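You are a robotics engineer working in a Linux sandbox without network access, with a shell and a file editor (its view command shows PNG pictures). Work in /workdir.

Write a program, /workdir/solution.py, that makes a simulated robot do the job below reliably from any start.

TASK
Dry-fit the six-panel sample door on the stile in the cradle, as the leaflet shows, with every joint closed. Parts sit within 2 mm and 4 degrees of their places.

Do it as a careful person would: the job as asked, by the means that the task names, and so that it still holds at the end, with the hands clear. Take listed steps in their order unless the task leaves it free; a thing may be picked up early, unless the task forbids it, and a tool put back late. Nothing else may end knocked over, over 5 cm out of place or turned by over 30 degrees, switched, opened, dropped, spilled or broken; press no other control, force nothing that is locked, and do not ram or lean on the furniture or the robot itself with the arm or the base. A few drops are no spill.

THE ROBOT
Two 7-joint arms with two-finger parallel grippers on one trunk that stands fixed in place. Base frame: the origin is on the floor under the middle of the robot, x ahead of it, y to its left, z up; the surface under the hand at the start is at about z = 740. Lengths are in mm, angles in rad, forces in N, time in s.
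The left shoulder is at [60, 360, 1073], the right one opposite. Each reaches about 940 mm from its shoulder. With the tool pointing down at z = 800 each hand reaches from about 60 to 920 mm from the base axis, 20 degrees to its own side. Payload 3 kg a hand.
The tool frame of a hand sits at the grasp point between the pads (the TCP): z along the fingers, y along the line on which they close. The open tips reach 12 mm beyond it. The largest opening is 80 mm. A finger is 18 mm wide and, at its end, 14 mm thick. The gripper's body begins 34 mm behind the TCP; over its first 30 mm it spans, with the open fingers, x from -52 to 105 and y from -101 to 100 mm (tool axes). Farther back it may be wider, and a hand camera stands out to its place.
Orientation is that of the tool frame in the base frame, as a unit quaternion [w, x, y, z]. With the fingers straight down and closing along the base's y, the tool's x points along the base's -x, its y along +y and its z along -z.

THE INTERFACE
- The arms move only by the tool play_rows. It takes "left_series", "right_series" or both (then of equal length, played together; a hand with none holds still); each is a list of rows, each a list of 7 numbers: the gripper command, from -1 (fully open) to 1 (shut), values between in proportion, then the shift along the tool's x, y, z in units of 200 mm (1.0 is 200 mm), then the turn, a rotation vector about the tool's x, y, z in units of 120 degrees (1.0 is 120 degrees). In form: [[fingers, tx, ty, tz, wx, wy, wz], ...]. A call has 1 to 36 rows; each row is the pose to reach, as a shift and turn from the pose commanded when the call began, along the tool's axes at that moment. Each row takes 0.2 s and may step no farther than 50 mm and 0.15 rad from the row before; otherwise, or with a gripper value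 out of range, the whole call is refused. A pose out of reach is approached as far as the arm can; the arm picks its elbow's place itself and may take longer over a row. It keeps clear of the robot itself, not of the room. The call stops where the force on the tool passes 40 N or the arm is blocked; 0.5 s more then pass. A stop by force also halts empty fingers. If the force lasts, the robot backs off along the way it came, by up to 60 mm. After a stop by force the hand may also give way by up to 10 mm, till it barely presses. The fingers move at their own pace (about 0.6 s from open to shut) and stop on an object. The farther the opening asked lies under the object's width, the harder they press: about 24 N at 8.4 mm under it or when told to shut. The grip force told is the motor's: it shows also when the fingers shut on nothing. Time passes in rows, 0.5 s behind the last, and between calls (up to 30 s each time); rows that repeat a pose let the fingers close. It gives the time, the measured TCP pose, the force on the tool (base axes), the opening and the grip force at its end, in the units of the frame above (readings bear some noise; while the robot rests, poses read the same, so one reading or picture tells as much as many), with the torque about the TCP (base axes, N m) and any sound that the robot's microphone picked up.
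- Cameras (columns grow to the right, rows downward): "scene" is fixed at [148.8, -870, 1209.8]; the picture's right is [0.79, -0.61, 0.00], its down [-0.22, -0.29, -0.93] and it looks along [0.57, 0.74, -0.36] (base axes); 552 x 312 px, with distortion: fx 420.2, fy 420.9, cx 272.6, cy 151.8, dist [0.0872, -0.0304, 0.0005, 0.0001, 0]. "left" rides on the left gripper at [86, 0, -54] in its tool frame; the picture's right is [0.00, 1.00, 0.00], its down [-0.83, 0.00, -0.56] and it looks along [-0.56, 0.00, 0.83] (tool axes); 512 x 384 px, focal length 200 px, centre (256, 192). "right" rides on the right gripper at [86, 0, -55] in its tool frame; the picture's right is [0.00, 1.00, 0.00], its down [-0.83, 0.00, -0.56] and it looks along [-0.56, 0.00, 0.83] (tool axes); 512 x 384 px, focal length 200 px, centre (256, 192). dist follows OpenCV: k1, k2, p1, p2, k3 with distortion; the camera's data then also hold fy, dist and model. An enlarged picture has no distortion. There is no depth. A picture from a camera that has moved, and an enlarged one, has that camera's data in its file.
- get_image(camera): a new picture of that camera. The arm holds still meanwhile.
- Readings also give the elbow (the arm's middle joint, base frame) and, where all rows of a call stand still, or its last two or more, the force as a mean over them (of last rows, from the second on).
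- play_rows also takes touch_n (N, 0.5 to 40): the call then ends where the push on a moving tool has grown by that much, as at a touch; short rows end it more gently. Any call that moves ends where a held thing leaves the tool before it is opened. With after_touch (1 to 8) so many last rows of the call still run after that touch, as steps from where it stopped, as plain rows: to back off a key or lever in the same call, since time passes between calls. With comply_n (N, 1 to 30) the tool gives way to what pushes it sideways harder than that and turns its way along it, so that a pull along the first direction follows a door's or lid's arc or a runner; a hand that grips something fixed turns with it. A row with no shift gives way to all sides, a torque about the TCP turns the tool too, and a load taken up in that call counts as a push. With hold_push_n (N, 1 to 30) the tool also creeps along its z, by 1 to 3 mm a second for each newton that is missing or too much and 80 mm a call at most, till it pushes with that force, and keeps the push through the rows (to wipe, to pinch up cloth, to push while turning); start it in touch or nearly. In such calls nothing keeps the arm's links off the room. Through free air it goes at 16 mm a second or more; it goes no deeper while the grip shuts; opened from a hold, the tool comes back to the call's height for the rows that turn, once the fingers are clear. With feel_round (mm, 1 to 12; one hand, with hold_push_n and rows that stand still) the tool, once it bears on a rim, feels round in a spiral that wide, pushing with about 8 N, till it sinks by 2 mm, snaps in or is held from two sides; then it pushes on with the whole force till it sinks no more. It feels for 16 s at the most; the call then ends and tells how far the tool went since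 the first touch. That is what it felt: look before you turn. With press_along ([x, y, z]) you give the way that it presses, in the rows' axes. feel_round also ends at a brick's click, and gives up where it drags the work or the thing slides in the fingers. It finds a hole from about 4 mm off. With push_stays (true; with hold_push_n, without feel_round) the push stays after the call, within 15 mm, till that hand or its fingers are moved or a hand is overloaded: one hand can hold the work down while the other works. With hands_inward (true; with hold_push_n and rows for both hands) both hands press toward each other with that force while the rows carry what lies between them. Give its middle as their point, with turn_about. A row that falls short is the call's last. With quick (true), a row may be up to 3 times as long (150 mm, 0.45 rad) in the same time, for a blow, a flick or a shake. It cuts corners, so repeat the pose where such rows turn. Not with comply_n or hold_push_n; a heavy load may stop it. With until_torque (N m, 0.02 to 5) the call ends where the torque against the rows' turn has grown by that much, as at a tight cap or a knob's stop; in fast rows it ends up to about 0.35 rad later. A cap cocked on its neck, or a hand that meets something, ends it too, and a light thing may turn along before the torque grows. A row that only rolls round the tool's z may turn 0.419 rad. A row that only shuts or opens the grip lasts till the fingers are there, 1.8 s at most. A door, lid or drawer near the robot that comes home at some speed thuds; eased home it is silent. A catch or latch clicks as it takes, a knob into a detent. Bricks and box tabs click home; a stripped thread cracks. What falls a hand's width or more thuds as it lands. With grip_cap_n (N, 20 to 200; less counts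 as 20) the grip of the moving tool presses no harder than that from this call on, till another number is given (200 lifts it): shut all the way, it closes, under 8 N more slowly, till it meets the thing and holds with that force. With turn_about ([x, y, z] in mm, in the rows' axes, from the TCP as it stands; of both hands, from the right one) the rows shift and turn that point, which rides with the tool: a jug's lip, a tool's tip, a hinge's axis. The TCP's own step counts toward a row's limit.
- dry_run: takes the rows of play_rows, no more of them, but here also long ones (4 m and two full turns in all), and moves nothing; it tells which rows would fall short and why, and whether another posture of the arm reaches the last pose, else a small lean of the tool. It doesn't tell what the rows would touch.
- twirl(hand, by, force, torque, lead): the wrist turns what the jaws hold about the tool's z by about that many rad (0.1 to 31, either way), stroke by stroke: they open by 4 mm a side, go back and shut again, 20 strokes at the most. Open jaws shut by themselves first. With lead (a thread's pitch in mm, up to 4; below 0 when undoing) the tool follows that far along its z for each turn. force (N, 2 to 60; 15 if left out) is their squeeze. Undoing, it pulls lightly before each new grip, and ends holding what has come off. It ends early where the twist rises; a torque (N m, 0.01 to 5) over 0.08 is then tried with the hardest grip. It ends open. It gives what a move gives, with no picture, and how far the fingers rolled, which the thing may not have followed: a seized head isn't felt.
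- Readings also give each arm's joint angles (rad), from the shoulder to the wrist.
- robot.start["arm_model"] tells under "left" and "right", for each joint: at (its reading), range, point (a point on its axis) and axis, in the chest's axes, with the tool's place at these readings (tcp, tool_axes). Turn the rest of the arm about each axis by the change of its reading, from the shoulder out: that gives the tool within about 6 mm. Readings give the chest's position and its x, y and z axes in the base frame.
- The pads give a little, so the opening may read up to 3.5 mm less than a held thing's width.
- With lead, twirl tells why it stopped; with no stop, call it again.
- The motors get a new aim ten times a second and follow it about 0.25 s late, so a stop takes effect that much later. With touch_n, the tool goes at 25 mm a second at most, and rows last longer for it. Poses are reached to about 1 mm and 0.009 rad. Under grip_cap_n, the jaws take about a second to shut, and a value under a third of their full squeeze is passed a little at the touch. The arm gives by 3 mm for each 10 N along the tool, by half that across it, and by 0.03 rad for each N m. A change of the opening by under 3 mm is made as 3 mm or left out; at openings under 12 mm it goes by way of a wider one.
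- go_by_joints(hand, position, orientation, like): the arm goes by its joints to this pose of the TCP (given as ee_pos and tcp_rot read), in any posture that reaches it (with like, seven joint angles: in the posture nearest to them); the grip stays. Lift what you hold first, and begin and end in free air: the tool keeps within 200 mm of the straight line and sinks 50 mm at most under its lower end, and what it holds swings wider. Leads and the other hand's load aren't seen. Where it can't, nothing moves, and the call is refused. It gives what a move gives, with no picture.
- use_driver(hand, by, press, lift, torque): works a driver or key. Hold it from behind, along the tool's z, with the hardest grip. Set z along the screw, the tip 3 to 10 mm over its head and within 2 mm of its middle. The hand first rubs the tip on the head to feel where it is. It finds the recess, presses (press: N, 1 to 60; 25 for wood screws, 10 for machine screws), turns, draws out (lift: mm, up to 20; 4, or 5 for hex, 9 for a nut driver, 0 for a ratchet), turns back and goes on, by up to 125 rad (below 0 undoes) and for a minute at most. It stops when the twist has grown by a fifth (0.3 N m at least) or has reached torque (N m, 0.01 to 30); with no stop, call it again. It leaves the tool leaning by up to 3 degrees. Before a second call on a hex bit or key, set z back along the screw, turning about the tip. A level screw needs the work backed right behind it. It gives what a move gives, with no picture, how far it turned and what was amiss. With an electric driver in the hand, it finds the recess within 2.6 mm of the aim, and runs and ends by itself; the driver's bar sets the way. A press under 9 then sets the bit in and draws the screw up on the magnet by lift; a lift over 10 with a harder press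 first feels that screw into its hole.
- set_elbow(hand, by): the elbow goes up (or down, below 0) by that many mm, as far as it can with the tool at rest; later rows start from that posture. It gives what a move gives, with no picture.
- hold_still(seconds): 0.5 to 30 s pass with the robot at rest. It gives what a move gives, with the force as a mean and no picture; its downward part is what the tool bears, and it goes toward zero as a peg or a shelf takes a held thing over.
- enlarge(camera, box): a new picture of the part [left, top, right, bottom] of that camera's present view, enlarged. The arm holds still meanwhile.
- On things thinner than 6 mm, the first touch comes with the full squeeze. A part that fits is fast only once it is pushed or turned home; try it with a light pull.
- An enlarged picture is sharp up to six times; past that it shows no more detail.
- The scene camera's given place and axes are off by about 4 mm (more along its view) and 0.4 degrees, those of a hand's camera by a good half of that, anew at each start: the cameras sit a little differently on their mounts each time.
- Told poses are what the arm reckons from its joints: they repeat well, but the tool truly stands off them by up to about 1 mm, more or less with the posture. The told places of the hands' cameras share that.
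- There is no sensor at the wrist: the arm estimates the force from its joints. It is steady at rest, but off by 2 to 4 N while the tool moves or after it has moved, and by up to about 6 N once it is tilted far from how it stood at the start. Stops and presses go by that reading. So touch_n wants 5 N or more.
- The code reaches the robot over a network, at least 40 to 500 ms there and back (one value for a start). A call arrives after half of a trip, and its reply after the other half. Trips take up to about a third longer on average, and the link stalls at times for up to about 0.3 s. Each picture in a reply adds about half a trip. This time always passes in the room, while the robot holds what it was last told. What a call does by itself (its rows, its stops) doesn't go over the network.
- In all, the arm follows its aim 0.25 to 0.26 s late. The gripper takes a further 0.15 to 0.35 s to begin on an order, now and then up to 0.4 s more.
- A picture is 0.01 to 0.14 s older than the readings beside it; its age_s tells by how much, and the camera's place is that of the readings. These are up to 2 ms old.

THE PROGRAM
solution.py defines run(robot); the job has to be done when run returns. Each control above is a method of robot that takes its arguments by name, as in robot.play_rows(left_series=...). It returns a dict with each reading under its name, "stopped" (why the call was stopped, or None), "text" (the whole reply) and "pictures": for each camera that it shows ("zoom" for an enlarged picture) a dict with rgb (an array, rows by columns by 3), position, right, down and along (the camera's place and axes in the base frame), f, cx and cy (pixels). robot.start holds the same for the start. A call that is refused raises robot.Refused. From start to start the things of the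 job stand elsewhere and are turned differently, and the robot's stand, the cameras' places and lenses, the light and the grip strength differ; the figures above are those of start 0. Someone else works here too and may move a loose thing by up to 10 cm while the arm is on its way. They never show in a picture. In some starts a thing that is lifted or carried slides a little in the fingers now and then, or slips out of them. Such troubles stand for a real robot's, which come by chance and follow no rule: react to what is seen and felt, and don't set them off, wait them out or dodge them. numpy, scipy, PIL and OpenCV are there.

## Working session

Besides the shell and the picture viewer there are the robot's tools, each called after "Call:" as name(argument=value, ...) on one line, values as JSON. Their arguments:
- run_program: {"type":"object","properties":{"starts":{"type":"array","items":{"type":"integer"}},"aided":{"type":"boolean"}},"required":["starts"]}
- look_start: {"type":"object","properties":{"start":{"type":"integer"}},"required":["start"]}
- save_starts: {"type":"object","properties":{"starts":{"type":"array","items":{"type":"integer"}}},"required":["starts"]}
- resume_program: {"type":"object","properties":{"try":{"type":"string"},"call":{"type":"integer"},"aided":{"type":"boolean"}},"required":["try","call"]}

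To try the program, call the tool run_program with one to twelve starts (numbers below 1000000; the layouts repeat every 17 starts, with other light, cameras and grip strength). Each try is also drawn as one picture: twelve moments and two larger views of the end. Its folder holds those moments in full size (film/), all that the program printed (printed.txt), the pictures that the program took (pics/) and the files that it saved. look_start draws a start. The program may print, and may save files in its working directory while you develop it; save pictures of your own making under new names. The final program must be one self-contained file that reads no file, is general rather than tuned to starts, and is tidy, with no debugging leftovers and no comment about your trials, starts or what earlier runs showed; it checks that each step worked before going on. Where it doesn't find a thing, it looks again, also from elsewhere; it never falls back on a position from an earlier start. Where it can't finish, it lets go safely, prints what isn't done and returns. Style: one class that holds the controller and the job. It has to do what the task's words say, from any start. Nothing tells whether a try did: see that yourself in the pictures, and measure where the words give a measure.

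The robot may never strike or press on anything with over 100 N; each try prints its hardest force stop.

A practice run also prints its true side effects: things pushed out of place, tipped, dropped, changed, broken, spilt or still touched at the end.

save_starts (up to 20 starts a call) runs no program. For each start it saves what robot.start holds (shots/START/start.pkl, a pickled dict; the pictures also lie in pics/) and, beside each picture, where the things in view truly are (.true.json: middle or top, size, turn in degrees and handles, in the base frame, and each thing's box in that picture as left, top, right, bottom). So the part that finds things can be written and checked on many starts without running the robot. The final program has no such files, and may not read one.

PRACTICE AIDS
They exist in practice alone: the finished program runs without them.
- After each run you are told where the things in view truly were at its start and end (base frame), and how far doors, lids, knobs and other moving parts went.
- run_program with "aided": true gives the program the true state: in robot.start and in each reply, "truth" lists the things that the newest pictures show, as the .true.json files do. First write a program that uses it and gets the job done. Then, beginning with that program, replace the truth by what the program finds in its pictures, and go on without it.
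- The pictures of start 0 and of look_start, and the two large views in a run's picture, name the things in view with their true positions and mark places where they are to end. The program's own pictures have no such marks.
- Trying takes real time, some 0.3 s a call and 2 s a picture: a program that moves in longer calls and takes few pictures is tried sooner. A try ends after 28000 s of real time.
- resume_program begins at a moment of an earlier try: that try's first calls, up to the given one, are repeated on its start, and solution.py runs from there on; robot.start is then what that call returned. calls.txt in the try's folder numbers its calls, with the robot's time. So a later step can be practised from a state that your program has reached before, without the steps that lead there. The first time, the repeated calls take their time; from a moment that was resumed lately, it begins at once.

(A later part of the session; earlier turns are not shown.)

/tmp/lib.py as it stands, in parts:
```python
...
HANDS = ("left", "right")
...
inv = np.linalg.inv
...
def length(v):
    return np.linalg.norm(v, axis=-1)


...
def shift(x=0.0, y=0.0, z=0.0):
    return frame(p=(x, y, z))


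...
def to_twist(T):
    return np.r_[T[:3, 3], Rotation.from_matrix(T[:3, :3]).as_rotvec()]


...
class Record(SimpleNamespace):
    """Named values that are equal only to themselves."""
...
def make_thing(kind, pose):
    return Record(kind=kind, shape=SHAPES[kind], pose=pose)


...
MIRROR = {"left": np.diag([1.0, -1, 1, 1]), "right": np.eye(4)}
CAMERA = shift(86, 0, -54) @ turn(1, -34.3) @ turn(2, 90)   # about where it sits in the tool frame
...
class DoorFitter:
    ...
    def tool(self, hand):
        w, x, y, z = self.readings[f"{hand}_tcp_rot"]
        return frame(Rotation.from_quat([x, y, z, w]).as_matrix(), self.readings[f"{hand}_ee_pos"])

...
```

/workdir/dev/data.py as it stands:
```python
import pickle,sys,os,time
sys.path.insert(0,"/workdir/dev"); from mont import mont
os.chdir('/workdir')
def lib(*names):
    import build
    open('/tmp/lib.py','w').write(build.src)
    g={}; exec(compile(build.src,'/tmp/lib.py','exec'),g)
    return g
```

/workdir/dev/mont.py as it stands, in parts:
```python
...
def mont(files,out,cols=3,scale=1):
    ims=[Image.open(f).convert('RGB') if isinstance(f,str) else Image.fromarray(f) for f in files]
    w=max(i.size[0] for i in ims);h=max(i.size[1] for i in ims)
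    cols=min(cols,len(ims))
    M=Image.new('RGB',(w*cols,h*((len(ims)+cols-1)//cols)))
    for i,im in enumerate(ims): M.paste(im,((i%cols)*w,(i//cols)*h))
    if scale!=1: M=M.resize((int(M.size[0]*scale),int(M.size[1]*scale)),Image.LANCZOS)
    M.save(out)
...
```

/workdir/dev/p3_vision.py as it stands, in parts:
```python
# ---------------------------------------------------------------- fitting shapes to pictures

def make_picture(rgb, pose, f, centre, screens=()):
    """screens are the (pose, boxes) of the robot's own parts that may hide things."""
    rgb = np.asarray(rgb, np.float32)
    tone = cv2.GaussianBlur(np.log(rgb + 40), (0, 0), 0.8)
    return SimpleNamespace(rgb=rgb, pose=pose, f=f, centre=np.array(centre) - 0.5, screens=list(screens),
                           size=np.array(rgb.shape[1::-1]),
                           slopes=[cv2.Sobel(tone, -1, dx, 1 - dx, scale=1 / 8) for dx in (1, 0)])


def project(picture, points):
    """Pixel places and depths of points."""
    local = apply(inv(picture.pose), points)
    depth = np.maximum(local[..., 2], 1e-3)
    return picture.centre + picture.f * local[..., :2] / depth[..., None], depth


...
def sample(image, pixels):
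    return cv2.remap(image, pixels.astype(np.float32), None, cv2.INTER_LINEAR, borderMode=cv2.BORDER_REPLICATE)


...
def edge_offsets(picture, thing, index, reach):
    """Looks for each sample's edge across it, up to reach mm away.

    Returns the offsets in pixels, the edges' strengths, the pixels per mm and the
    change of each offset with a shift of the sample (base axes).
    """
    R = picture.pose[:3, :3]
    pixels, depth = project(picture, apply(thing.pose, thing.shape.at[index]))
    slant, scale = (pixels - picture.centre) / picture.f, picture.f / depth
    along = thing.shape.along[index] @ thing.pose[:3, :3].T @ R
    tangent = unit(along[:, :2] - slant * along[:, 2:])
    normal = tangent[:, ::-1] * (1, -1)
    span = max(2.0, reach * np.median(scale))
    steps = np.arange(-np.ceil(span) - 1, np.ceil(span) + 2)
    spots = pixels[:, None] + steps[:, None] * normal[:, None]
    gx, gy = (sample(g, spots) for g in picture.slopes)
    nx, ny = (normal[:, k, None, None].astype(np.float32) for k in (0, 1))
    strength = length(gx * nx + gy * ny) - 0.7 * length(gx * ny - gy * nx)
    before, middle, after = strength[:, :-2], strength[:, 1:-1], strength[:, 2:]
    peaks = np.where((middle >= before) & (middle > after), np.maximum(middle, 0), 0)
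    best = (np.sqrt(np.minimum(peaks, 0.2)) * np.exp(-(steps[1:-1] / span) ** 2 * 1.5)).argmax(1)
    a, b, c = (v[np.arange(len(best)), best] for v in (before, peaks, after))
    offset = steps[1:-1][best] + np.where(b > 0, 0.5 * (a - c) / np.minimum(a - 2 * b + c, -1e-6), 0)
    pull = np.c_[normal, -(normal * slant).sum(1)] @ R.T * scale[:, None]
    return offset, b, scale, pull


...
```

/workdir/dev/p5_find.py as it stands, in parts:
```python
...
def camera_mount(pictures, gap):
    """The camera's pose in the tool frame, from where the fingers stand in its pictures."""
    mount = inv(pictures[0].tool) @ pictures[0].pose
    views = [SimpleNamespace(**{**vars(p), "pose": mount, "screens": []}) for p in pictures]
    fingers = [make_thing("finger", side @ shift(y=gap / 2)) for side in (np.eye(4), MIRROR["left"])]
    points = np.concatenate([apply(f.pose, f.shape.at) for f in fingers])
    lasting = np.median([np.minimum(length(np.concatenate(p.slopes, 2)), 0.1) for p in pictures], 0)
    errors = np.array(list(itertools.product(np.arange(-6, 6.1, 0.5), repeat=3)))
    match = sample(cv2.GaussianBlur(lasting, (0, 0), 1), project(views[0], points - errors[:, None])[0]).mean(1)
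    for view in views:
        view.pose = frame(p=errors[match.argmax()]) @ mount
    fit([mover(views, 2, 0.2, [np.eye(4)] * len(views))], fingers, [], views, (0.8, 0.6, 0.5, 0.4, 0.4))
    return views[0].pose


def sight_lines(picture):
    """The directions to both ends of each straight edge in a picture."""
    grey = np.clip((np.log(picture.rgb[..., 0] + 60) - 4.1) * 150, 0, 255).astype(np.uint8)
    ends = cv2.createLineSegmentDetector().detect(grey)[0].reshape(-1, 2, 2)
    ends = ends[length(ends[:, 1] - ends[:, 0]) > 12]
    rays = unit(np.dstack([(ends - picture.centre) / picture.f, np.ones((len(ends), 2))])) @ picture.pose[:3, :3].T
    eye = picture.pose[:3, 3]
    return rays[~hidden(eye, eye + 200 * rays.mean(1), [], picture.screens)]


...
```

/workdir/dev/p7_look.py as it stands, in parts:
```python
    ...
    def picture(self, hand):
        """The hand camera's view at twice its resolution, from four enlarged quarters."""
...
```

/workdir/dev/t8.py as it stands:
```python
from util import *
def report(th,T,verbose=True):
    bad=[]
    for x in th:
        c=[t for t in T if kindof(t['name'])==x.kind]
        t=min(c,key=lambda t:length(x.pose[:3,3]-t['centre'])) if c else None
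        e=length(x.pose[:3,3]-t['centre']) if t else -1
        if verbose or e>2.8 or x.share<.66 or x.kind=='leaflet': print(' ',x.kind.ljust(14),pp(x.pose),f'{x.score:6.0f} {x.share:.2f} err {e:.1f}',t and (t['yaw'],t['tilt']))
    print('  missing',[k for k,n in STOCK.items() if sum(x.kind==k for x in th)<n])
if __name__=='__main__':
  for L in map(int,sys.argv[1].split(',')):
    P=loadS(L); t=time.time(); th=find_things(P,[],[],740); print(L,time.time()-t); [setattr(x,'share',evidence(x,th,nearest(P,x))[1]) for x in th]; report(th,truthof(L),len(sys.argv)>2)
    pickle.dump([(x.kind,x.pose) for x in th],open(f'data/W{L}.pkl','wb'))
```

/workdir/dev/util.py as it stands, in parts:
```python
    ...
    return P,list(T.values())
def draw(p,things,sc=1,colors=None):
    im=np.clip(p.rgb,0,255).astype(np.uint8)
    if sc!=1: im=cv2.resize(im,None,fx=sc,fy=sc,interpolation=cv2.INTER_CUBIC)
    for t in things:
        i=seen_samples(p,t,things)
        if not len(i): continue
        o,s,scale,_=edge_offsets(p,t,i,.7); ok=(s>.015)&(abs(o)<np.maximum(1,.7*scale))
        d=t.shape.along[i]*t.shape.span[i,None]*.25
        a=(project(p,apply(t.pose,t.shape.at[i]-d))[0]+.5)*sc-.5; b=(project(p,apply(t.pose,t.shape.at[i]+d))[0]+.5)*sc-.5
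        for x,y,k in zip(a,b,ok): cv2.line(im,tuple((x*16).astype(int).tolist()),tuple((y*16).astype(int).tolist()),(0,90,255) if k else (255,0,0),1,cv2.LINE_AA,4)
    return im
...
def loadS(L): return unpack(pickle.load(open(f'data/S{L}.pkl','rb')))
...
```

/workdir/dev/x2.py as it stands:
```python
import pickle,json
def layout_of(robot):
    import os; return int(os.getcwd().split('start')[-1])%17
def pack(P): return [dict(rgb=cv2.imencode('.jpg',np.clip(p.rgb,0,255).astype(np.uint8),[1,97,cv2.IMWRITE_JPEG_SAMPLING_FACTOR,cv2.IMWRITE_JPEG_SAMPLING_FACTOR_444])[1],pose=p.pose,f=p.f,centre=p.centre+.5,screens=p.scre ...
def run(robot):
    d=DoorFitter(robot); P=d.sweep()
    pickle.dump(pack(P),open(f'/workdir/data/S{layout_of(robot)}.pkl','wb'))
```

Call:
run_program(starts=[35,36,37,38,39,40,41,42,43,44,45,46], aided=true)

```text
start 35: the program ran to its end; ended at 166 s after 127 calls; force stops 0; side effects: none; picture: runs/016_start35/film.png
truly, at the start (base frame, mm): door stile middle [715.0, 100.0, 756.0], turned -90.0 degrees; bottom door rail middle [870.0, 540.0, 768.0], turned 5.0 degrees; lock door rail middle [844.0, 376.0, 751.0], turned -95.0 degrees; frieze door rail middle [537.0, 235.0, 751.0], turned -100.0 degrees; top door rail middle [607.0, 580.0, 751.0], turned 107.0 degrees; medium raised panel middle [665.0, -195.0, 779.0], turned -90.0 degrees; medium raised panel middle [665.0, -315.0, 779.0], turned -90.0 degrees; medium muntin middle [545.0, -255.0, 753.0], turned -89.0 degrees; long raised panel middle [590.0, -210.0, 779.0], turned -90.0 degrees; long raised panel middle [740.0, -300.0, 779.0], turned -90.0 degrees; long muntin middle [544.0, 326.0, 753.0], turned -79.0 degrees; short raised panel middle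 [590.0, -330.0, 779.0], turned -90.0 degrees; short raised panel middle [740.0, -180.0, 779.0], turned -90.0 degrees; short muntin middle [569.0, -21.0, 753.0], turned -138.0 degrees; door stile middle [658.0, 100.0, 756.0], turned -91.0 degrees; panel holder middle [665.0, -255.0, 754.0], turned -90.0 degrees
truly, at the end (base frame, mm): door stile middle [715.0, 100.0, 756.0], turned -90.0 degrees; bottom door rail middle [870.0, 540.0, 768.0], turned 5.0 degrees; lock door rail middle [844.0, 376.0, 751.0], turned -95.0 degrees; frieze door rail middle [537.0, 235.0, 751.0], turned -100.0 degrees; top door rail middle [607.0, 580.0, 751.0], turned 107.0 degrees; medium raised panel middle [665.0, -195.0, 779.0], turned -90.0 degrees; medium raised panel middle [665.0, -315.0, 779.0], turned -90.0 degrees; medium muntin middle [545.0, -255.0, 753.0], turned -89.0 degrees; long raised panel middle [590.0, -210.0, 779.0], turned -90.0 degrees; long raised panel middle [740.0, -300.0, 779.0], turned -90.0 degrees; long muntin middle [544.0, 326.0, 753.0], turned -79.0 degrees; short raised panel middle [590.0, -330.0, 779.0], turned -90.0 degrees; short raised panel middle [740.0, -180.0, 779.0], turned -90.0 degrees; short muntin middle [569.0, -21.0, 753.0], turned -138.0 degrees; door stile middle [658.0, 100.0, 756.0], turned -91.0 degrees; rail holder middle [680.0, 445.0, 754.0], turned -90.0 degrees

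start 36: the program ran to its end; ended at 218 s after 128 calls; force stops 0; side effects: none; picture: runs/016_start36/film.png
truly, at the start (base frame, mm): door stile middle [709.0, 124.0, 756.0], turned -92.0 degrees; bottom door rail middle [638.0, 467.0, 779.0], turned 71.0 degrees; lock door rail middle [715.0, 648.0, 751.0], turned 72.0 degrees; frieze door rail middle [912.0, 433.0, 751.0], turned -9.0 degrees; top door rail middle [882.0, 339.0, 757.0], turned 71.0 degrees; medium raised panel middle [764.0, -236.0, 779.0], turned -121.0 degrees; medium raised panel middle [702.0, -339.0, 779.0], turned -121.0 degrees; medium muntin middle [626.0, 78.0, 753.0], turned -177.0 degrees; long raised panel middle [692.0, -211.0, 779.0], turned -121.0 degrees; long raised panel middle [774.0, -365.0, 779.0], turned -121.0 degrees; long muntin middle [613.0, 293.0, 753.0], turned -5.0 degrees; short raised panel middle [630.0, -314.0, 779.0], turned -121.0 degrees; short raised panel middle [836.0, -262.0, 779.0], turned -121.0 degrees; short muntin middle [585.0, 208.0, 753.0], turned 100.0 degrees; door stile middle [820.0, 100.0, 768.0], turned -90.0 degrees; rail holder middle [696.0, 441.0, 754.0], turned -90.0 degrees
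truly, at the end (base frame, mm): door stile middle [709.0, 124.0, 756.0], turned -92.0 degrees; bottom door rail middle [638.0, 467.0, 779.0], turned 71.0 degrees; lock door rail middle [715.0, 648.0, 751.0], turned 72.0 degrees; frieze door rail middle [912.0, 433.0, 751.0], turned -9.0 degrees; top door rail middle [882.0, 339.0, 757.0], turned 71.0 degrees; medium raised panel middle [764.0, -236.0, 779.0], turned -121.0 degrees; medium raised panel middle [702.0, -339.0, 779.0], turned -121.0 degrees; medium muntin middle [626.0, 78.0, 753.0], turned -177.0 degrees; long raised panel middle [692.0, -211.0, 779.0], turned -121.0 degrees; long raised panel middle [774.0, -365.0, 779.0], turned -121.0 degrees; long muntin middle [613.0, 293.0, 753.0], turned -5.0 degrees; short raised panel middle [630.0, -314.0, 779.0], turned -121.0 degrees; short raised panel middle [836.0, -262.0, 779.0], turned -121.0 degrees; short muntin middle [585.0, 208.0, 753.0], turned 100.0 degrees; door stile middle [820.0, 100.0, 768.0], turned -90.0 degrees; rail holder middle [696.0, 441.0, 754.0], turned -90.0 degrees

start 37: the program ran to its end; ended at 164 s after 127 calls; force stops 0; side effects: none; picture: runs/016_start37/film.png
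truly, at the start (base frame, mm): door stile middle [759.0, 83.0, 756.0], turned -86.0 degrees; bottom door rail middle [563.0, 500.0, 751.0], turned -174.0 degrees; lock door rail middle [785.0, 295.0, 787.0], turned -131.0 degrees; frieze door rail middle [658.0, 315.0, 751.0], turned -62.0 degrees; top door rail middle [837.0, 549.0, 751.0], turned 8.0 degrees; medium raised panel middle [760.0, -241.0, 779.0], turned -105.0 degrees; medium raised panel middle [728.0, -357.0, 779.0], turned -105.0 degrees; medium muntin middle [611.0, 125.0, 753.0], turned 51.0 degrees; long raised panel middle [684.0, -236.0, 779.0], turned -105.0 degrees; long raised panel middle [804.0, -363.0, 779.0], turned -105.0 degrees; long muntin middle [628.0, 233.0, 753.0], turned 27.0 degrees; short raised panel middle [652.0, -352.0, 779.0], turned -105.0 degrees; short raised panel middle [836.0, -247.0, 779.0], turned -105.0 degrees; short muntin middle [658.0, -62.0, 753.0], turned 86.0 degrees; door stile middle [820.0, 100.0, 768.0], turned -90.0 degrees; panel holder middle [744.0, -299.0, 754.0], turned -105.0 degrees
truly, at the end (base frame, mm): door stile middle [759.0, 83.0, 756.0], turned -86.0 degrees; bottom door rail middle [563.0, 500.0, 751.0], turned -174.0 degrees; lock door rail middle [785.0, 295.0, 787.0], turned -131.0 degrees; frieze door rail middle [658.0, 315.0, 751.0], turned -62.0 degrees; top door rail middle [837.0, 549.0, 751.0], turned 8.0 degrees; medium raised panel middle [760.0, -241.0, 779.0], turned -105.0 degrees; medium raised panel middle [728.0, -357.0, 779.0], turned -105.0 degrees; medium muntin middle [611.0, 125.0, 753.0], turned 51.0 degrees; long raised panel middle [684.0, -236.0, 779.0], turned -105.0 degrees; long raised panel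 middle [804.0, -363.0, 779.0], turned -105.0 degrees; long muntin middle [628.0, 233.0, 753.0], turned 27.0 degrees; short raised panel middle [652.0, -352.0, 779.0], turned -105.0 degrees; short raised panel middle [836.0, -247.0, 779.0], turned -105.0 degrees; short muntin middle [658.0, -62.0, 753.0], turned 86.0 degrees; door stile middle [820.0, 100.0, 768.0], turned -90.0 degrees; rail holder middle [680.0, 445.0, 754.0], turned -90.0 degrees

start 38: the program ran to its end; ended at 158 s after 127 calls; force stops 0; side effects: none; picture: runs/016_start38/film.png
truly, at the start (base frame, mm): door stile middle [755.0, 150.0, 756.0], turned -93.0 degrees; bottom door rail middle [716.0, 626.0, 751.0], turned 87.0 degrees; lock door rail middle [903.0, 434.0, 751.0], turned -111.0 degrees; frieze door rail middle [781.0, 668.0, 751.0], turned -105.0 degrees; top door rail middle [587.0, 340.0, 751.0], turned -83.0 degrees; medium raised panel middle [726.0, -177.0, 779.0], turned -128.0 degrees; medium raised panel middle [652.0, -272.0, 779.0], turned -128.0 degrees; medium muntin middle [632.0, 219.0, 753.0], turned -106.0 degrees; long raised panel middle [658.0, -143.0, 779.0], turned -128.0 degrees; long raised panel middle [721.0, -306.0, 779.0], turned -128.0 degrees; long muntin middle [656.0, 81.0, 753.0], turned 129.0 degrees; short raised panel middle [584.0, -237.0, 779.0], turned -128.0 degrees; short raised panel middle [795.0, -212.0, 779.0], turned -128.0 degrees; short muntin middle [585.0, -25.0, 753.0], turned -111.0 degrees; door stile middle [820.0, 150.0, 768.0], turned -90.0 degrees; panel holder middle [689.0, -224.0, 754.0], turned -128.0 degrees
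truly, at the end (base frame, mm): door stile middle [755.0, 150.0, 756.0], turned -93.0 degrees; bottom door rail middle [716.0, 626.0, 751.0], turned 87.0 degrees; lock door rail middle [903.0, 434.0, 751.0], turned -111.0 degrees; frieze door rail middle [781.0, 668.0, 751.0], turned -105.0 degrees; top door rail middle [587.0, 340.0, 751.0], turned -83.0 degrees; medium raised panel middle [726.0, -177.0, 779.0], turned -128.0 degrees; medium raised panel middle [652.0, -272.0, 779.0], turned -128.0 degrees; medium muntin middle [632.0, 219.0, 753.0], turned -106.0 degrees; long raised panel middle [658.0, -143.0, 779.0], turned -128.0 degrees; long raised panel middle [721.0, -306.0, 779.0], turned -128.0 degrees; long muntin middle [656.0, 81.0, 753.0], turned 129.0 degrees; short raised panel middle [584.0, -237.0, 779.0], turned -128.0 degrees; short raised panel middle [795.0, -212.0, 779.0], turned -128.0 degrees; short muntin middle [585.0, -25.0, 753.0], turned -111.0 degrees; door stile middle [820.0, 150.0, 768.0], turned -90.0 degrees; rail holder middle [680.0, 495.0, 754.0], turned -90.0 degrees

start 39: the program ran to its end; ended at 201 s after 127 calls; force stops 0; side effects: none; picture: runs/016_start39/film.png
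truly, at the start (base frame, mm): door stile middle [715.0, 100.0, 756.0], turned -90.0 degrees; bottom door rail middle [645.0, 72.0, 751.0], turned 10.0 degrees; lock door rail middle [782.0, 354.0, 758.0], turned -30.0 degrees; frieze door rail middle [636.0, 413.0, 779.0], turned 36.0 degrees; top door rail middle [866.0, 500.0, 751.0], turned 63.0 degrees; medium raised panel middle [648.0, -262.0, 779.0], turned -59.0 degrees; medium raised panel middle [710.0, -365.0, 779.0], turned -59.0 degrees; medium muntin middle [648.0, 294.0, 753.0], turned -76.0 degrees; long raised panel middle [591.0, -314.0, 779.0], turned -59.0 degrees; long raised panel middle [766.0, -313.0, 779.0], turned -59.0 degrees; long muntin middle [564.0, 83.0, 753.0], turned -88.0 degrees; short raised panel middle [653.0, -416.0, 779.0], turned -59.0 degrees; short raised panel middle [704.0, -210.0, 779.0], turned -59.0 degrees; short muntin middle [660.0, -94.0, 753.0], turned 127.0 degrees; door stile middle [883.0, 127.0, 756.0], turned -86.0 degrees; panel holder middle [679.0, -313.0, 754.0], turned -59.0 degrees
truly, at the end (base frame, mm): door stile middle [715.0, 100.0, 756.0], turned -90.0 degrees; bottom door rail middle [645.0, 72.0, 751.0], turned 10.0 degrees; lock door rail middle [782.0, 354.0, 758.0], turned -30.0 degrees; frieze door rail middle [636.0, 413.0, 779.0], turned 36.0 degrees; top door rail middle [866.0, 500.0, 751.0], turned 63.0 degrees; medium raised panel middle [648.0, -262.0, 779.0], turned -59.0 degrees; medium raised panel middle [710.0, -365.0, 779.0], turned -59.0 degrees; medium muntin middle [648.0, 294.0, 753.0], turned -76.0 degrees; long raised panel middle [591.0, -314.0, 779.0], turned -59.0 degrees; long raised panel middle [766.0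, -313.0, 779.0], turned -59.0 degrees; long muntin middle [564.0, 83.0, 753.0], turned -88.0 degrees; short raised panel middle [653.0, -416.0, 779.0], turned -59.0 degrees; short raised panel middle [704.0, -210.0, 779.0], turned -59.0 degrees; short muntin middle [660.0, -94.0, 753.0], turned 127.0 degrees; door stile middle [883.0, 127.0, 756.0], turned -86.0 degrees; rail holder middle [680.0, 445.0, 754.0], turned -90.0 degrees

start 40: the program did not end by itself; ended at 70 s after 117 calls; force stops 0; side effects: none; picture: runs/016_start40/film.png
truly, at the start (base frame, mm): door stile middle [765.0, 0.0, 756.0], turned -90.0 degrees; bottom door rail middle [672.0, 555.0, 751.0], turned 177.0 degrees; lock door rail middle [918.0, 352.0, 751.0], turned -67.0 degrees; frieze door rail middle [591.0, 401.0, 751.0], turned 125.0 degrees; top door rail middle [651.0, 50.0, 751.0], turned -96.0 degrees; medium raised panel middle [715.0, -295.0, 779.0], turned -90.0 degrees; medium raised panel middle [715.0, -415.0, 779.0], turned -90.0 degrees; medium muntin middle [713.0, 108.0, 753.0], turned 100.0 degrees; long raised panel middle [640.0, -310.0, 779.0], turned -90.0 degrees; long raised panel middle [790.0, -400.0, 779.0], turned -90.0 degrees; long muntin middle [671.0, -169.0, 753.0], turned -163.0 degrees; short raised panel middle [640.0, -430.0, 779.0], turned -90.0 degrees; short raised panel middle [790.0, -280.0, 779.0], turned -90.0 degrees; door stile middle [870.0, 0.0, 768.0], turned -90.0 degrees
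truly, at the end (base frame, mm): door stile middle [765.0, 0.0, 756.0], turned -90.0 degrees; bottom door rail middle [672.0, 555.0, 751.0], turned 177.0 degrees; lock door rail middle [918.0, 352.0, 751.0], turned -67.0 degrees; frieze door rail middle [591.0, 401.0, 751.0], turned 125.0 degrees; top door rail middle [651.0, 50.0, 751.0], turned -96.0 degrees; medium raised panel middle [715.0, -295.0, 779.0], turned -90.0 degrees; medium raised panel middle [715.0, -415.0, 779.0], turned -90.0 degrees; medium muntin middle [713.0, 108.0, 753.0], turned 100.0 degrees; long raised panel middle [640.0, -310.0, 779.0], turned -90.0 degrees; long raised panel middle [790.0, -400.0, 779.0], turned -90.0 degrees; long muntin middle [671.0, -169.0, 753.0], turned -163.0 degrees; short raised panel middle [640.0, -430.0, 779.0], turned -90.0 degrees; short raised panel middle [790.0, -280.0, 779.0], turned -90.0 degrees; short muntin middle [883.0, 241.0, 753.0], turned -178.0 degrees; door stile middle [870.0, 0.0, 768.0], turned -90.0 degrees; rail holder middle [730.0, 345.0, 754.0], turned -90.0 degrees

start 41: the program ran to its end; ended at 151 s after 127 calls; force stops 0; side effects: none; picture: runs/016_start41/film.png
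truly, at the start (base frame, mm): door stile middle [715.0, 100.0, 756.0], turned -90.0 degrees; bottom door rail middle [552.0, 209.0, 751.0], turned 58.0 degrees; lock door rail middle [666.0, 237.0, 751.0], turned -8.0 degrees; frieze door rail middle [570.0, 521.0, 751.0], turned 132.0 degrees; top door rail middle [697.0, 580.0, 751.0], turned -116.0 degrees; medium raised panel middle [665.0, -195.0, 779.0], turned -90.0 degrees; medium raised panel middle [665.0, -315.0, 779.0], turned -90.0 degrees; medium muntin middle [593.0, 87.0, 753.0], turned -133.0 degrees; long raised panel middle [590.0, -210.0, 779.0], turned -90.0 degrees; long raised panel middle [740.0, -300.0, 779.0], turned -90.0 degrees; long muntin middle [878.0, 72.0, 753.0], turned -84.0 degrees; short raised panel middle [590.0, -330.0, 779.0], turned -90.0 degrees; short raised panel middle [740.0, -180.0, 779.0], turned -90.0 degrees; short muntin middle [664.0, 67.0, 753.0], turned -92.0 degrees; door stile middle [820.0, 100.0, 768.0], turned -90.0 degrees; panel holder middle [665.0, -255.0, 754.0], turned -90.0 degrees
truly, at the end (base frame, mm): door stile middle [715.0, 100.0, 756.0], turned -90.0 degrees; bottom door rail middle [552.0, 209.0, 751.0], turned 58.0 degrees; lock door rail middle [666.0, 237.0, 751.0], turned -8.0 degrees; frieze door rail middle [570.0, 521.0, 751.0], turned 132.0 degrees; top door rail middle [697.0, 580.0, 751.0], turned -116.0 degrees; medium raised panel middle [665.0, -195.0, 779.0], turned -90.0 degrees; medium raised panel middle [665.0, -315.0, 779.0], turned -90.0 degrees; medium muntin middle [593.0, 87.0, 753.0], turned -133.0 degrees; long raised panel middle [590.0, -210.0, 779.0], turned -90.0 degrees; long raised panel middle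 [740.0, -300.0, 779.0], turned -90.0 degrees; long muntin middle [878.0, 72.0, 753.0], turned -84.0 degrees; short raised panel middle [590.0, -330.0, 779.0], turned -90.0 degrees; short raised panel middle [740.0, -180.0, 779.0], turned -90.0 degrees; short muntin middle [664.0, 67.0, 753.0], turned -92.0 degrees; door stile middle [820.0, 100.0, 768.0], turned -90.0 degrees; rail holder middle [680.0, 445.0, 754.0], turned -90.0 degrees

start 42: the program ran to its end; ended at 160 s after 127 calls; force stops 0; side effects: none; picture: runs/016_start42/film.png
truly, at the start (base frame, mm): door stile middle [715.0, 150.0, 756.0], turned -90.0 degrees; bottom door rail middle [808.0, 463.0, 751.0], turned 21.0 degrees; lock door rail middle [545.0, 379.0, 751.0], turned -134.0 degrees; frieze door rail middle [548.0, 294.0, 751.0], turned 39.0 degrees; top door rail middle [587.0, 602.0, 751.0], turned -32.0 degrees; medium raised panel middle [665.0, -145.0, 779.0], turned -90.0 degrees; medium raised panel middle [665.0, -265.0, 779.0], turned -90.0 degrees; medium muntin middle [612.0, 91.0, 753.0], turned 50.0 degrees; long raised panel middle [590.0, -160.0, 779.0], turned -90.0 degrees; long raised panel middle [740.0, -250.0, 779.0], turned -90.0 degrees; long muntin middle [637.0, 239.0, 753.0], turned 125.0 degrees; short raised panel middle [590.0, -280.0, 779.0], turned -90.0 degrees; short raised panel middle [740.0, -130.0, 779.0], turned -90.0 degrees; short muntin middle [552.0, -16.0, 753.0], turned -151.0 degrees; door stile middle [820.0, 150.0, 768.0], turned -90.0 degrees; panel holder middle [665.0, -205.0, 754.0], turned -90.0 degrees
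truly, at the end (base frame, mm): door stile middle [715.0, 150.0, 756.0], turned -90.0 degrees; bottom door rail middle [808.0, 463.0, 751.0], turned 21.0 degrees; lock door rail middle [545.0, 379.0, 751.0], turned -134.0 degrees; frieze door rail middle [548.0, 294.0, 751.0], turned 39.0 degrees; top door rail middle [587.0, 602.0, 751.0], turned -32.0 degrees; medium raised panel middle [665.0, -145.0, 779.0], turned -90.0 degrees; medium raised panel middle [665.0, -265.0, 779.0], turned -90.0 degrees; medium muntin middle [612.0, 91.0, 753.0], turned 50.0 degrees; long raised panel middle [590.0, -160.0, 779.0], turned -90.0 degrees; long raised panel middle [740.0, -250.0, 779.0], turned -90.0 degrees; long muntin middle [637.0, 239.0, 753.0], turned 125.0 degrees; short raised panel middle [590.0, -280.0, 779.0], turned -90.0 degrees; short raised panel middle [740.0, -130.0, 779.0], turned -90.0 degrees; short muntin middle [552.0, -16.0, 753.0], turned -151.0 degrees; door stile middle [820.0, 150.0, 768.0], turned -90.0 degrees; rail holder middle [680.0, 495.0, 754.0], turned -90.0 degrees

start 43: the program did not end by itself; ended at 116 s after 128 calls; force stops 0; side effects: none; picture: runs/016_start43/film.png
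truly, at the start (base frame, mm): door stile middle [751.0, -14.0, 756.0], turned -91.0 degrees; bottom door rail middle [930.0, 357.0, 751.0], turned -151.0 degrees; lock door rail middle [559.0, 348.0, 751.0], turned -14.0 degrees; frieze door rail middle [552.0, 228.0, 751.0], turned 146.0 degrees; top door rail middle [711.0, 493.0, 751.0], turned -115.0 degrees; medium raised panel middle [743.0, -349.0, 779.0], turned -81.0 degrees; medium raised panel middle [762.0, -468.0, 779.0], turned -81.0 degrees; medium muntin middle [669.0, -169.0, 753.0], turned -170.0 degrees; long raised panel middle [672.0, -376.0, 779.0], turned -81.0 degrees; long raised panel middle [834.0, -442.0, 779.0], turned -81.0 degrees; long muntin middle [632.0, 40.0, 753.0], turned 25.0 degrees; short raised panel middle [690.0, -494.0, 779.0], turned -81.0 degrees; short raised panel middle [815.0, -323.0, 779.0], turned -81.0 degrees; short muntin middle [615.0, -92.0, 753.0], turned -53.0 degrees; door stile middle [878.0, -55.0, 756.0], turned -89.0 degrees; panel holder middle [753.0, -409.0, 754.0], turned -81.0 degrees
truly, at the end (base frame, mm): door stile middle [751.0, -14.0, 756.0], turned -91.0 degrees; bottom door rail middle [930.0, 357.0, 751.0], turned -151.0 degrees; lock door rail middle [559.0, 348.0, 751.0], turned -14.0 degrees; frieze door rail middle [552.0, 228.0, 751.0], turned 146.0 degrees; top door rail middle [711.0, 493.0, 751.0], turned -115.0 degrees; medium raised panel middle [743.0, -349.0, 779.0], turned -81.0 degrees; medium raised panel middle [762.0, -468.0, 779.0], turned -81.0 degrees; medium muntin middle [669.0, -169.0, 753.0], turned -170.0 degrees; long raised panel middle [672.0, -376.0, 779.0], turned -81.0 degrees; long raised panel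 middle [834.0, -442.0, 779.0], turned -81.0 degrees; long muntin middle [632.0, 40.0, 753.0], turned 25.0 degrees; short raised panel middle [690.0, -494.0, 779.0], turned -81.0 degrees; short raised panel middle [815.0, -323.0, 779.0], turned -81.0 degrees; short muntin middle [615.0, -92.0, 753.0], turned -53.0 degrees; door stile middle [878.0, -55.0, 756.0], turned -89.0 degrees; rail holder middle [680.0, 345.0, 754.0], turned -90.0 degrees

start 44: the program ran to its end; ended at 143 s after 128 calls; force stops 0; side effects: none; picture: runs/016_start44/film.png
truly, at the start (base frame, mm): door stile middle [734.0, 118.0, 756.0], turned -88.0 degrees; bottom door rail middle [561.0, 208.0, 751.0], turned 149.0 degrees; lock door rail middle [642.0, 678.0, 751.0], turned -24.0 degrees; frieze door rail middle [860.0, 513.0, 751.0], turned -145.0 degrees; top door rail middle [565.0, 343.0, 751.0], turned -84.0 degrees; medium raised panel middle [649.0, -177.0, 779.0], turned -91.0 degrees; medium raised panel middle [647.0, -297.0, 779.0], turned -91.0 degrees; medium muntin middle [617.0, 16.0, 753.0], turned 80.0 degrees; long raised panel middle [574.0, -191.0, 779.0], turned -91.0 degrees; long raised panel middle [722.0, -283.0, 779.0], turned -91.0 degrees; long muntin middle [649.0, 183.0, 753.0], turned 79.0 degrees; short raised panel middle [572.0, -311.0, 779.0], turned -91.0 degrees; short raised panel middle [724.0, -163.0, 779.0], turned -91.0 degrees; short muntin middle [905.0, 185.0, 753.0], turned 157.0 degrees; door stile middle [820.0, 150.0, 768.0], turned -90.0 degrees; panel holder middle [648.0, -237.0, 754.0], turned -91.0 degrees
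truly, at the end (base frame, mm): door stile middle [734.0, 118.0, 756.0], turned -88.0 degrees; bottom door rail middle [561.0, 208.0, 751.0], turned 149.0 degrees; lock door rail middle [642.0, 678.0, 751.0], turned -24.0 degrees; frieze door rail middle [860.0, 513.0, 751.0], turned -145.0 degrees; top door rail middle [565.0, 343.0, 751.0], turned -84.0 degrees; medium raised panel middle [649.0, -177.0, 779.0], turned -91.0 degrees; medium raised panel middle [647.0, -297.0, 779.0], turned -91.0 degrees; medium muntin middle [617.0, 16.0, 753.0], turned 80.0 degrees; long raised panel middle [574.0, -191.0, 779.0], turned -91.0 degrees; long raised panel middle [722.0, -283.0, 779.0], turned -91.0 degrees; long muntin middle [649.0, 183.0, 753.0], turned 79.0 degrees; short raised panel middle [572.0, -311.0, 779.0], turned -91.0 degrees; short raised panel middle [724.0, -163.0, 779.0], turned -91.0 degrees; short muntin middle [905.0, 185.0, 753.0], turned 157.0 degrees; door stile middle [820.0, 150.0, 768.0], turned -90.0 degrees; rail holder middle [680.0, 495.0, 754.0], turned -90.0 degrees

start 45: the simulator could not run this start; take another

start 46: the program ran to its end; ended at 152 s after 127 calls; force stops 0; side effects: none; picture: runs/016_start46/film.png
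truly, at the start (base frame, mm): door stile middle [715.0, 150.0, 756.0], turned -90.0 degrees; bottom door rail middle [559.0, 218.0, 751.0], turned 78.0 degrees; lock door rail middle [807.0, 479.0, 751.0], turned -12.0 degrees; frieze door rail middle [605.0, 327.0, 751.0], turned 168.0 degrees; top door rail middle [877.0, 355.0, 756.0], turned 8.0 degrees; medium raised panel middle [665.0, -145.0, 779.0], turned -90.0 degrees; medium raised panel middle [665.0, -265.0, 779.0], turned -90.0 degrees; medium muntin middle [599.0, -11.0, 753.0], turned 14.0 degrees; long raised panel middle [590.0, -160.0, 779.0], turned -90.0 degrees; long raised panel middle [740.0, -250.0, 779.0], turned -90.0 degrees; long muntin middle [876.0, 63.0, 753.0], turned 90.0 degrees; short raised panel middle [590.0, -280.0, 779.0], turned -90.0 degrees; short raised panel middle [740.0, -130.0, 779.0], turned -90.0 degrees; short muntin middle [914.0, 171.0, 753.0], turned 102.0 degrees; door stile middle [820.0, 150.0, 768.0], turned -90.0 degrees; panel holder middle [665.0, -205.0, 754.0], turned -90.0 degrees
truly, at the end (base frame, mm): door stile middle [715.0, 150.0, 756.0], turned -90.0 degrees; bottom door rail middle [559.0, 218.0, 751.0], turned 78.0 degrees; lock door rail middle [807.0, 479.0, 751.0], turned -12.0 degrees; frieze door rail middle [605.0, 327.0, 751.0], turned 168.0 degrees; top door rail middle [877.0, 355.0, 756.0], turned 8.0 degrees; medium raised panel middle [665.0, -145.0, 779.0], turned -90.0 degrees; medium raised panel middle [665.0, -265.0, 779.0], turned -90.0 degrees; medium muntin middle [599.0, -11.0, 753.0], turned 14.0 degrees; long raised panel middle [590.0, -160.0, 779.0], turned -90.0 degrees; long raised panel middle [740.0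, -250.0, 779.0], turned -90.0 degrees; long muntin middle [876.0, 63.0, 753.0], turned 90.0 degrees; short raised panel middle [590.0, -280.0, 779.0], turned -90.0 degrees; short raised panel middle [740.0, -130.0, 779.0], turned -90.0 degrees; short muntin middle [914.0, 171.0, 753.0], turned 102.0 degrees; door stile middle [820.0, 150.0, 768.0], turned -90.0 degrees; rail holder middle [680.0, 495.0, 754.0], turned -90.0 degrees
```

```bash
cd /workdir; for s in 40 43; do tail -5 runs/016_start$s/printed.txt; tail -3 runs/016_start$s/calls.txt | cut -c1-200; ls runs/016_start$s; done; ls -la --time-style=full-iso data/S*.pkl; cat /sys/fs/cgroup/memory.events /sys/fs/cgroup/memory.max /sys/fs/cgroup/memory.peak; du -sh runs; df -h /workdir /tmp
```

```text
115 68.5 s enlarge
116 68.6 s enlarge
117 70.2 s go_by_joints
calls.txt
film
film.png
pics
printed.txt
solution.py
126 115.7 s enlarge
127 116.1 s enlarge
128 116.4 s enlarge
calls.txt
film
film.png
pics
printed.txt
solution.py
-rw-r--r-- 1 agent agent 4851405 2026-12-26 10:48:06.053359502 +0000 data/S0.pkl
-rw-r--r-- 1 agent agent 5626959 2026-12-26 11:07:33.454298790 +0000 data/S1.pkl
-rw-r--r-- 1 agent agent 5320135 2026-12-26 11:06:49.683934858 +0000 data/S10.pkl
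-rw-r--r-- 1 agent agent 4265840 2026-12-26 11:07:06.610734490 +0000 data/S12.pkl
-rw-r--r-- 1 agent agent 4832907 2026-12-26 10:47:58.442703086 +0000 data/S13.pkl
-rw-r--r-- 1 agent agent 4239577 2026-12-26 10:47:54.424773025 +0000 data/S15.pkl
-rw-r--r-- 1 agent agent 4636875 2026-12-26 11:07:57.579937340 +0000 data/S2.pkl
-rw-r--r-- 1 agent agent 4639703 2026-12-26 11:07:09.874082535 +0000 data/S3.pkl
-rw-r--r-- 1 agent agent 5035140 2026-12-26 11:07:21.461331154 +0000 data/S4.pkl
-rw-r--r-- 1 agent agent 4936375 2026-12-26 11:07:30.169200245 +0000 data/S5.pkl
-rw-r--r-- 1 agent agent 5314013 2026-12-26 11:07:07.197925415 +0000 data/S7.pkl
-rw-r--r-- 1 agent agent 6136747 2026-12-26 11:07:45.485174032 +0000 data/S8.pkl
646M	runs
Filesystem      Size  Used Avail Use% Mounted on
/dev/vda        252G  2.9G   79G   4% /
/dev/vda        252G  2.9G   79G   4% /
cat: /sys/fs/cgroup/memory.events: No such file or directory
cat: /sys/fs/cgroup/memory.max: No such file or directory
cat: /sys/fs/cgroup/memory.peak: No such file or directory
```

```bash
dmesg 2>/dev/null | grep -i -E "oom|killed" | tail -3 | cut -c1-200; cd /workdir/dev; python3 - <<'E'
s=open('p3_vision.py').read()
i=s.index('def make_picture'); j=s.index('def project')
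s=s[:i]+'''def make_picture(rgb, pose, f, centre, screens=()):
    """screens are the (pose, boxes) of the robot's own parts that may hide things."""
    tone = cv2.GaussianBlur(np.log(np.asarray(rgb, np.float32) + 40), (0, 0), 0.9)
    return Record(tone=(tone * TONES).astype(np.uint16), pose=pose, f=f, centre=np.array(centre) - 0.5,
                  screens=list(screens), size=np.array(tone.shape[1::-1]))


'''+s[j:]
s=s.replace('''fitting shapes to pictures

''','''fitting shapes to pictures

TONES = np.float32(8000)   # steps for each unit of log brightness


''')
s=s.replace('''    steps = np.arange(-np.ceil(span) - 1, np.ceil(span) + 2)
    spots = pixels[:, None] + steps[:, None] * normal[:, None]
    gx, gy = (sample(g, spots) for g in picture.slopes)
    nx, ny = (normal[:, k, None, None].astype(np.float32) for k in (0, 1))
    strength = length(gx * nx + gy * ny) - 0.7 * length(gx * ny - gy * nx)
''','''    steps = np.arange(-np.ceil(span) - 2, np.ceil(span) + 3)
    spots = pixels[:, None] + steps[:, None] * normal[:, None]
    ahead, behind = (sample(picture.tone, spots + side * tangent[:, None]) / TONES for side in (1, -1))
    tone = ahead + behind
    strength = length(tone[:, 2:] - tone[:, :-2]) / 4 - 0.35 * length(ahead - behind)[:, 1:-1]
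    steps = steps[2:-2]
''').replace("steps[1:-1] / span","steps / span").replace("steps[1:-1][best]","steps[best]")
open('p3_vision.py','w').write(s)
s=open('p5_find.py').read()
s=s.replace('''    lasting = np.median([np.minimum(length(np.concatenate(p.slopes, 2)), 0.1) for p in pictures], 0)
''','''    lasting = np.median([np.minimum(np.hypot(*np.gradient(p.tone[..., 1] / TONES)), 0.06) for p in pictures], 0)
''')
s=s.replace("np.clip((np.log(picture.rgb[..., 0] + 60) - 4.1) * 150, 0, 255)","np.clip((picture.tone[..., 0] / TONES - 3.9) * 140, 0, 255)")
s=s.replace("cv2.createLineSegmentDetector()","cv2.createLineSegmentDetector(scale=1.0)")
open('p5_find.py','w').write(s)
s=open('util.py').read()
s=s.replace("im=np.clip(p.rgb,0,255).astype(np.uint8)","im=rgbof(p)").replace("def draw(","def rgbof(p): return np.clip(np.exp(p.tone/TONES)-40,0,255).astype(np.uint8)\ndef draw(")
open('util.py','w').write(s)
s=open('x2.py').read()
s=s.replace("np.clip(p.rgb,0,255)","np.clip(np.exp(p.tone/TONES)-40,0,255)")
open('x2.py','w').write(s)
E
export OMP_NUM_THREADS=1; (python3 t8.py 0,1,2,3,4,5 > /tmp/a.txt 2>&1 & python3 t8.py 7,8,10,12,13,15 > /tmp/b.txt 2>&1; wait); cat /tmp/a.txt /tmp/b.txt
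```

```text
0 28.94970154762268
  top rail        634.68  212.79  750.07  117.57   -0.73  -90.01    326 0.80 err 200.6 (116.0, 90)
  frieze rail     742.65   43.49  753.91    3.23   89.56  -96.58    138 0.64 err 200.8 (-63.0, 90)
  missing ['leaflet']
1 26.611294984817505
  leaflet        1015.79 -320.28  872.50  -90.01    0.00   -3.05    298 0.99 err -1.0 None
  stile           657.58   83.38  786.86   89.35    0.10   -1.18    295 0.62 err 35.1 (-91.0, 0)
  missing ['long panel']
2 24.959816455841064
  leaflet        1031.66 -246.86  873.00  -86.74   -0.09   -2.71    255 0.93 err -1.0 None
  top rail        911.50  432.99  749.95   -9.23   -1.09  -89.92    309 0.82 err 98.8 (71.0, 90)
  frieze rail     881.59  338.47  755.98 -108.92   28.72   90.13    199 0.68 err 99.4 (-9.0, 90)
  missing []
3 29.997775077819824
  rail holder     681.54  442.70  755.96   89.91    0.06    0.00    802 0.96 err 3.4 (-90.0, 0)
  leaflet        1007.94 -332.15  871.67  -90.75    0.08   -3.12    277 0.98 err -1.0 None
  stile           760.64   79.83  758.79  -86.36   -0.03 -179.87    232 0.89 err 4.5 (-86.0, 180)
  lock rail       786.59  292.60  789.70   48.83  -12.33 -104.05    447 0.81 err 3.9 (-131.0, 76)
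  stile           821.22   97.70  770.99  -90.14   -0.11    0.74    576 0.85 err 4.0 (-90.0, 0)
  long muntin     629.40  230.76  755.27   26.92   -0.05    0.12    374 0.91 err 3.5 (27.0, 0)
  bottom rail     564.81  497.70  752.90 -174.17   -1.24  -90.04    343 0.88 err 3.5 (-174.0, 90)
  medium muntin   612.56  123.03  755.30 -128.69   -0.21    0.18    194 0.85 err 3.4 (51.0, 0)
  frieze rail     659.71  312.40  753.45  117.70   -0.74  -90.04    476 0.90 err 4.0 (-62.0, 90)
  top rail        839.13  546.08  753.33 -171.64    0.67  -89.96    328 0.87 err 4.3 (8.0, 90)
  short muntin    659.10  -64.73  755.22   85.80    0.80   -1.40    113 0.77 err 3.7 (86.0, 0)
  missing []
4 40.703699827194214
  leaflet        1016.26 -144.71  872.20  -95.47   -0.09   -3.01    222 0.97 err 7.3 (-95.0, 0)
  missing []
5 18.613574981689453
  stile           882.50  130.89  755.25  -86.12   -0.10    1.00    683 0.88 err 4.0 (-86.0, 0)
  leaflet        1101.18 -243.88  874.17  -97.37    0.10   -2.20    205 0.98 err -1.0 None
  missing []
7 31.16358709335327
  leaflet        1014.98 -319.91  871.95  -90.02   -0.06   -2.84    202 0.99 err -1.0 None
  missing ['long panel']
8 28.954161167144775
  leaflet        1015.22 -270.27  872.82  -89.98   -0.00   -2.85    299 0.96 err 6.2 (-90.0, 0)
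  missing []
10 24.87007451057434
  leaflet        1077.85 -217.60  873.73  -87.74    0.05   -1.88    105 0.96 err -1.0 None
  missing []
12 24.776001691818237
  leaflet        1014.95 -270.44  872.93  -89.94    0.08   -2.92    213 0.96 err 6.0 (-90.0, 0)
  missing []
13 26.454871892929077
  leaflet        1016.38 -333.45  872.33  -93.13   -0.02   -2.73    246 0.98 err -1.0 None
  missing []
15 20.713324546813965
  leaflet         996.24 -258.62  879.21  -83.88   -0.16    0.93    118 0.83 err -1.0 None
  missing []
```

```bash
cd /workdir/dev; cat > t10.py <<'E'
from util import *
ims=[]
for L in map(int,sys.argv[1].split(',')):
    P=loadS(L)
    for h in HANDS:
        V=[p for p in P if p.hand==h]; m0=inv(V[0].tool)@V[0].pose
        for p in V: p.pose=p.tool@CAMERA
        m=camera_mount(V,80.1); print(L,h,(m0[:3,3]-CAMERA[:3,3]),np.degrees(to_twist(m0@inv(CAMERA))[3:]),'|',m[:3,3]-CAMERA[:3,3],np.degrees(to_twist(m@inv(CAMERA))[3:]))
        if len(sys.argv)>2:
            fingers = [make_thing("finger", side @ shift(y=80.1 / 2)) for side in (np.eye(4), MIRROR["left"])]
            p=V[2]; p.pose=m0; p.screens=[]; ims.append(draw(p,fingers,2)[980:1400,440:1600])
if ims: mont(ims,'pics/a.png',1,1)
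E
python3 t10.py 1,2,4,5,7,8,10,12; python3 t10.py 3 v
```

```text
1 left [-0.26  0.68 -1.42] [-0.03  0.22  0.05] | [-0.04  0.77 -1.43] [-0.01  0.17  0.1 ]
1 right [-0.65 -1.97 -3.43] [0.05 0.3  0.02] | [-0.43 -1.99 -3.27] [-0.01  0.15  0.03]
2 left [-0.89  1.41 -0.42] [0.01 0.2  0.01] | [-0.62  1.53 -0.34] [0.03 0.1  0.05]
2 right [-2.77 -1.12  3.8 ] [-0.2   0.17  0.06] | [-2.56 -1.05  3.82] [-0.17  0.11  0.08]
4 left [ 0.53  0.44 -2.37] [0.03 0.12 0.07] | [ 0.63  0.45 -2.38] [0.03 0.1  0.07]
4 right [-2.09 -1.26 -1.62] [-0.05  0.17  0.01] | [-1.93 -1.4  -1.66] [-0.09  0.14 -0.02]
5 left [-1.35  0.51 -0.89] [-0.2   0.09  0.12] | [-1.29  0.32 -0.82] [-0.22  0.04  0.05]
5 right [ 0.11 -0.95 -2.17] [-0.12  0.17  0.12] | [ 0.08 -1.2  -1.81] [-0.13  0.01  0.01]
7 left [ 0.52  0.1  -0.18] [-0.33  0.14 -0.01] | [ 0.51  0.31 -0.06] [-0.27  0.06  0.07]
7 right [ 0.26 -2.54 -0.54] [-0.1   0.16 -0.11] | [ 0.27 -2.22 -0.49] [ 0.    0.15 -0.02]
8 left [-3.97  0.93  1.64] [0.12 0.11 0.08] | [-3.86  0.72  1.59] [0.07 0.11 0.01]
8 right [-4.18 -0.52  0.87] [-0.09  0.28  0.02] | [-4.01 -0.54  1.06] [-0.07  0.16  0.01]
10 left [-0.75 -2.07  0.22] [0.02 0.06 0.05] | [-0.81 -2.04  0.25] [0.03 0.05 0.05]
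10 right [-0.94 -2.06 -0.33] [ 0.07  0.31 -0.06] | [-0.84 -2.04 -0.37] [ 0.01  0.29 -0.05]
12 left [-0.32 -0.64  0.66] [0.04 0.17 0.13] | [-0.14 -0.79  0.83] [0.01 0.04 0.06]
12 right [-0.53 -1.67 -3.93] [-0.09  0.16  0.02] | [-0.41 -1.61 -3.6 ] [-0.06 -0.01  0.02]
3 left [-1.86  4.47  5.63] [-0.04  0.12 -0.14] | [-1.73  4.59  5.67] [-0.03  0.06 -0.07]
3 right [-0.87 -0.48  2.55] [-0.07  0.24  0.02] | [-0.74 -0.57  2.59] [-0.08  0.18 -0.02]
```

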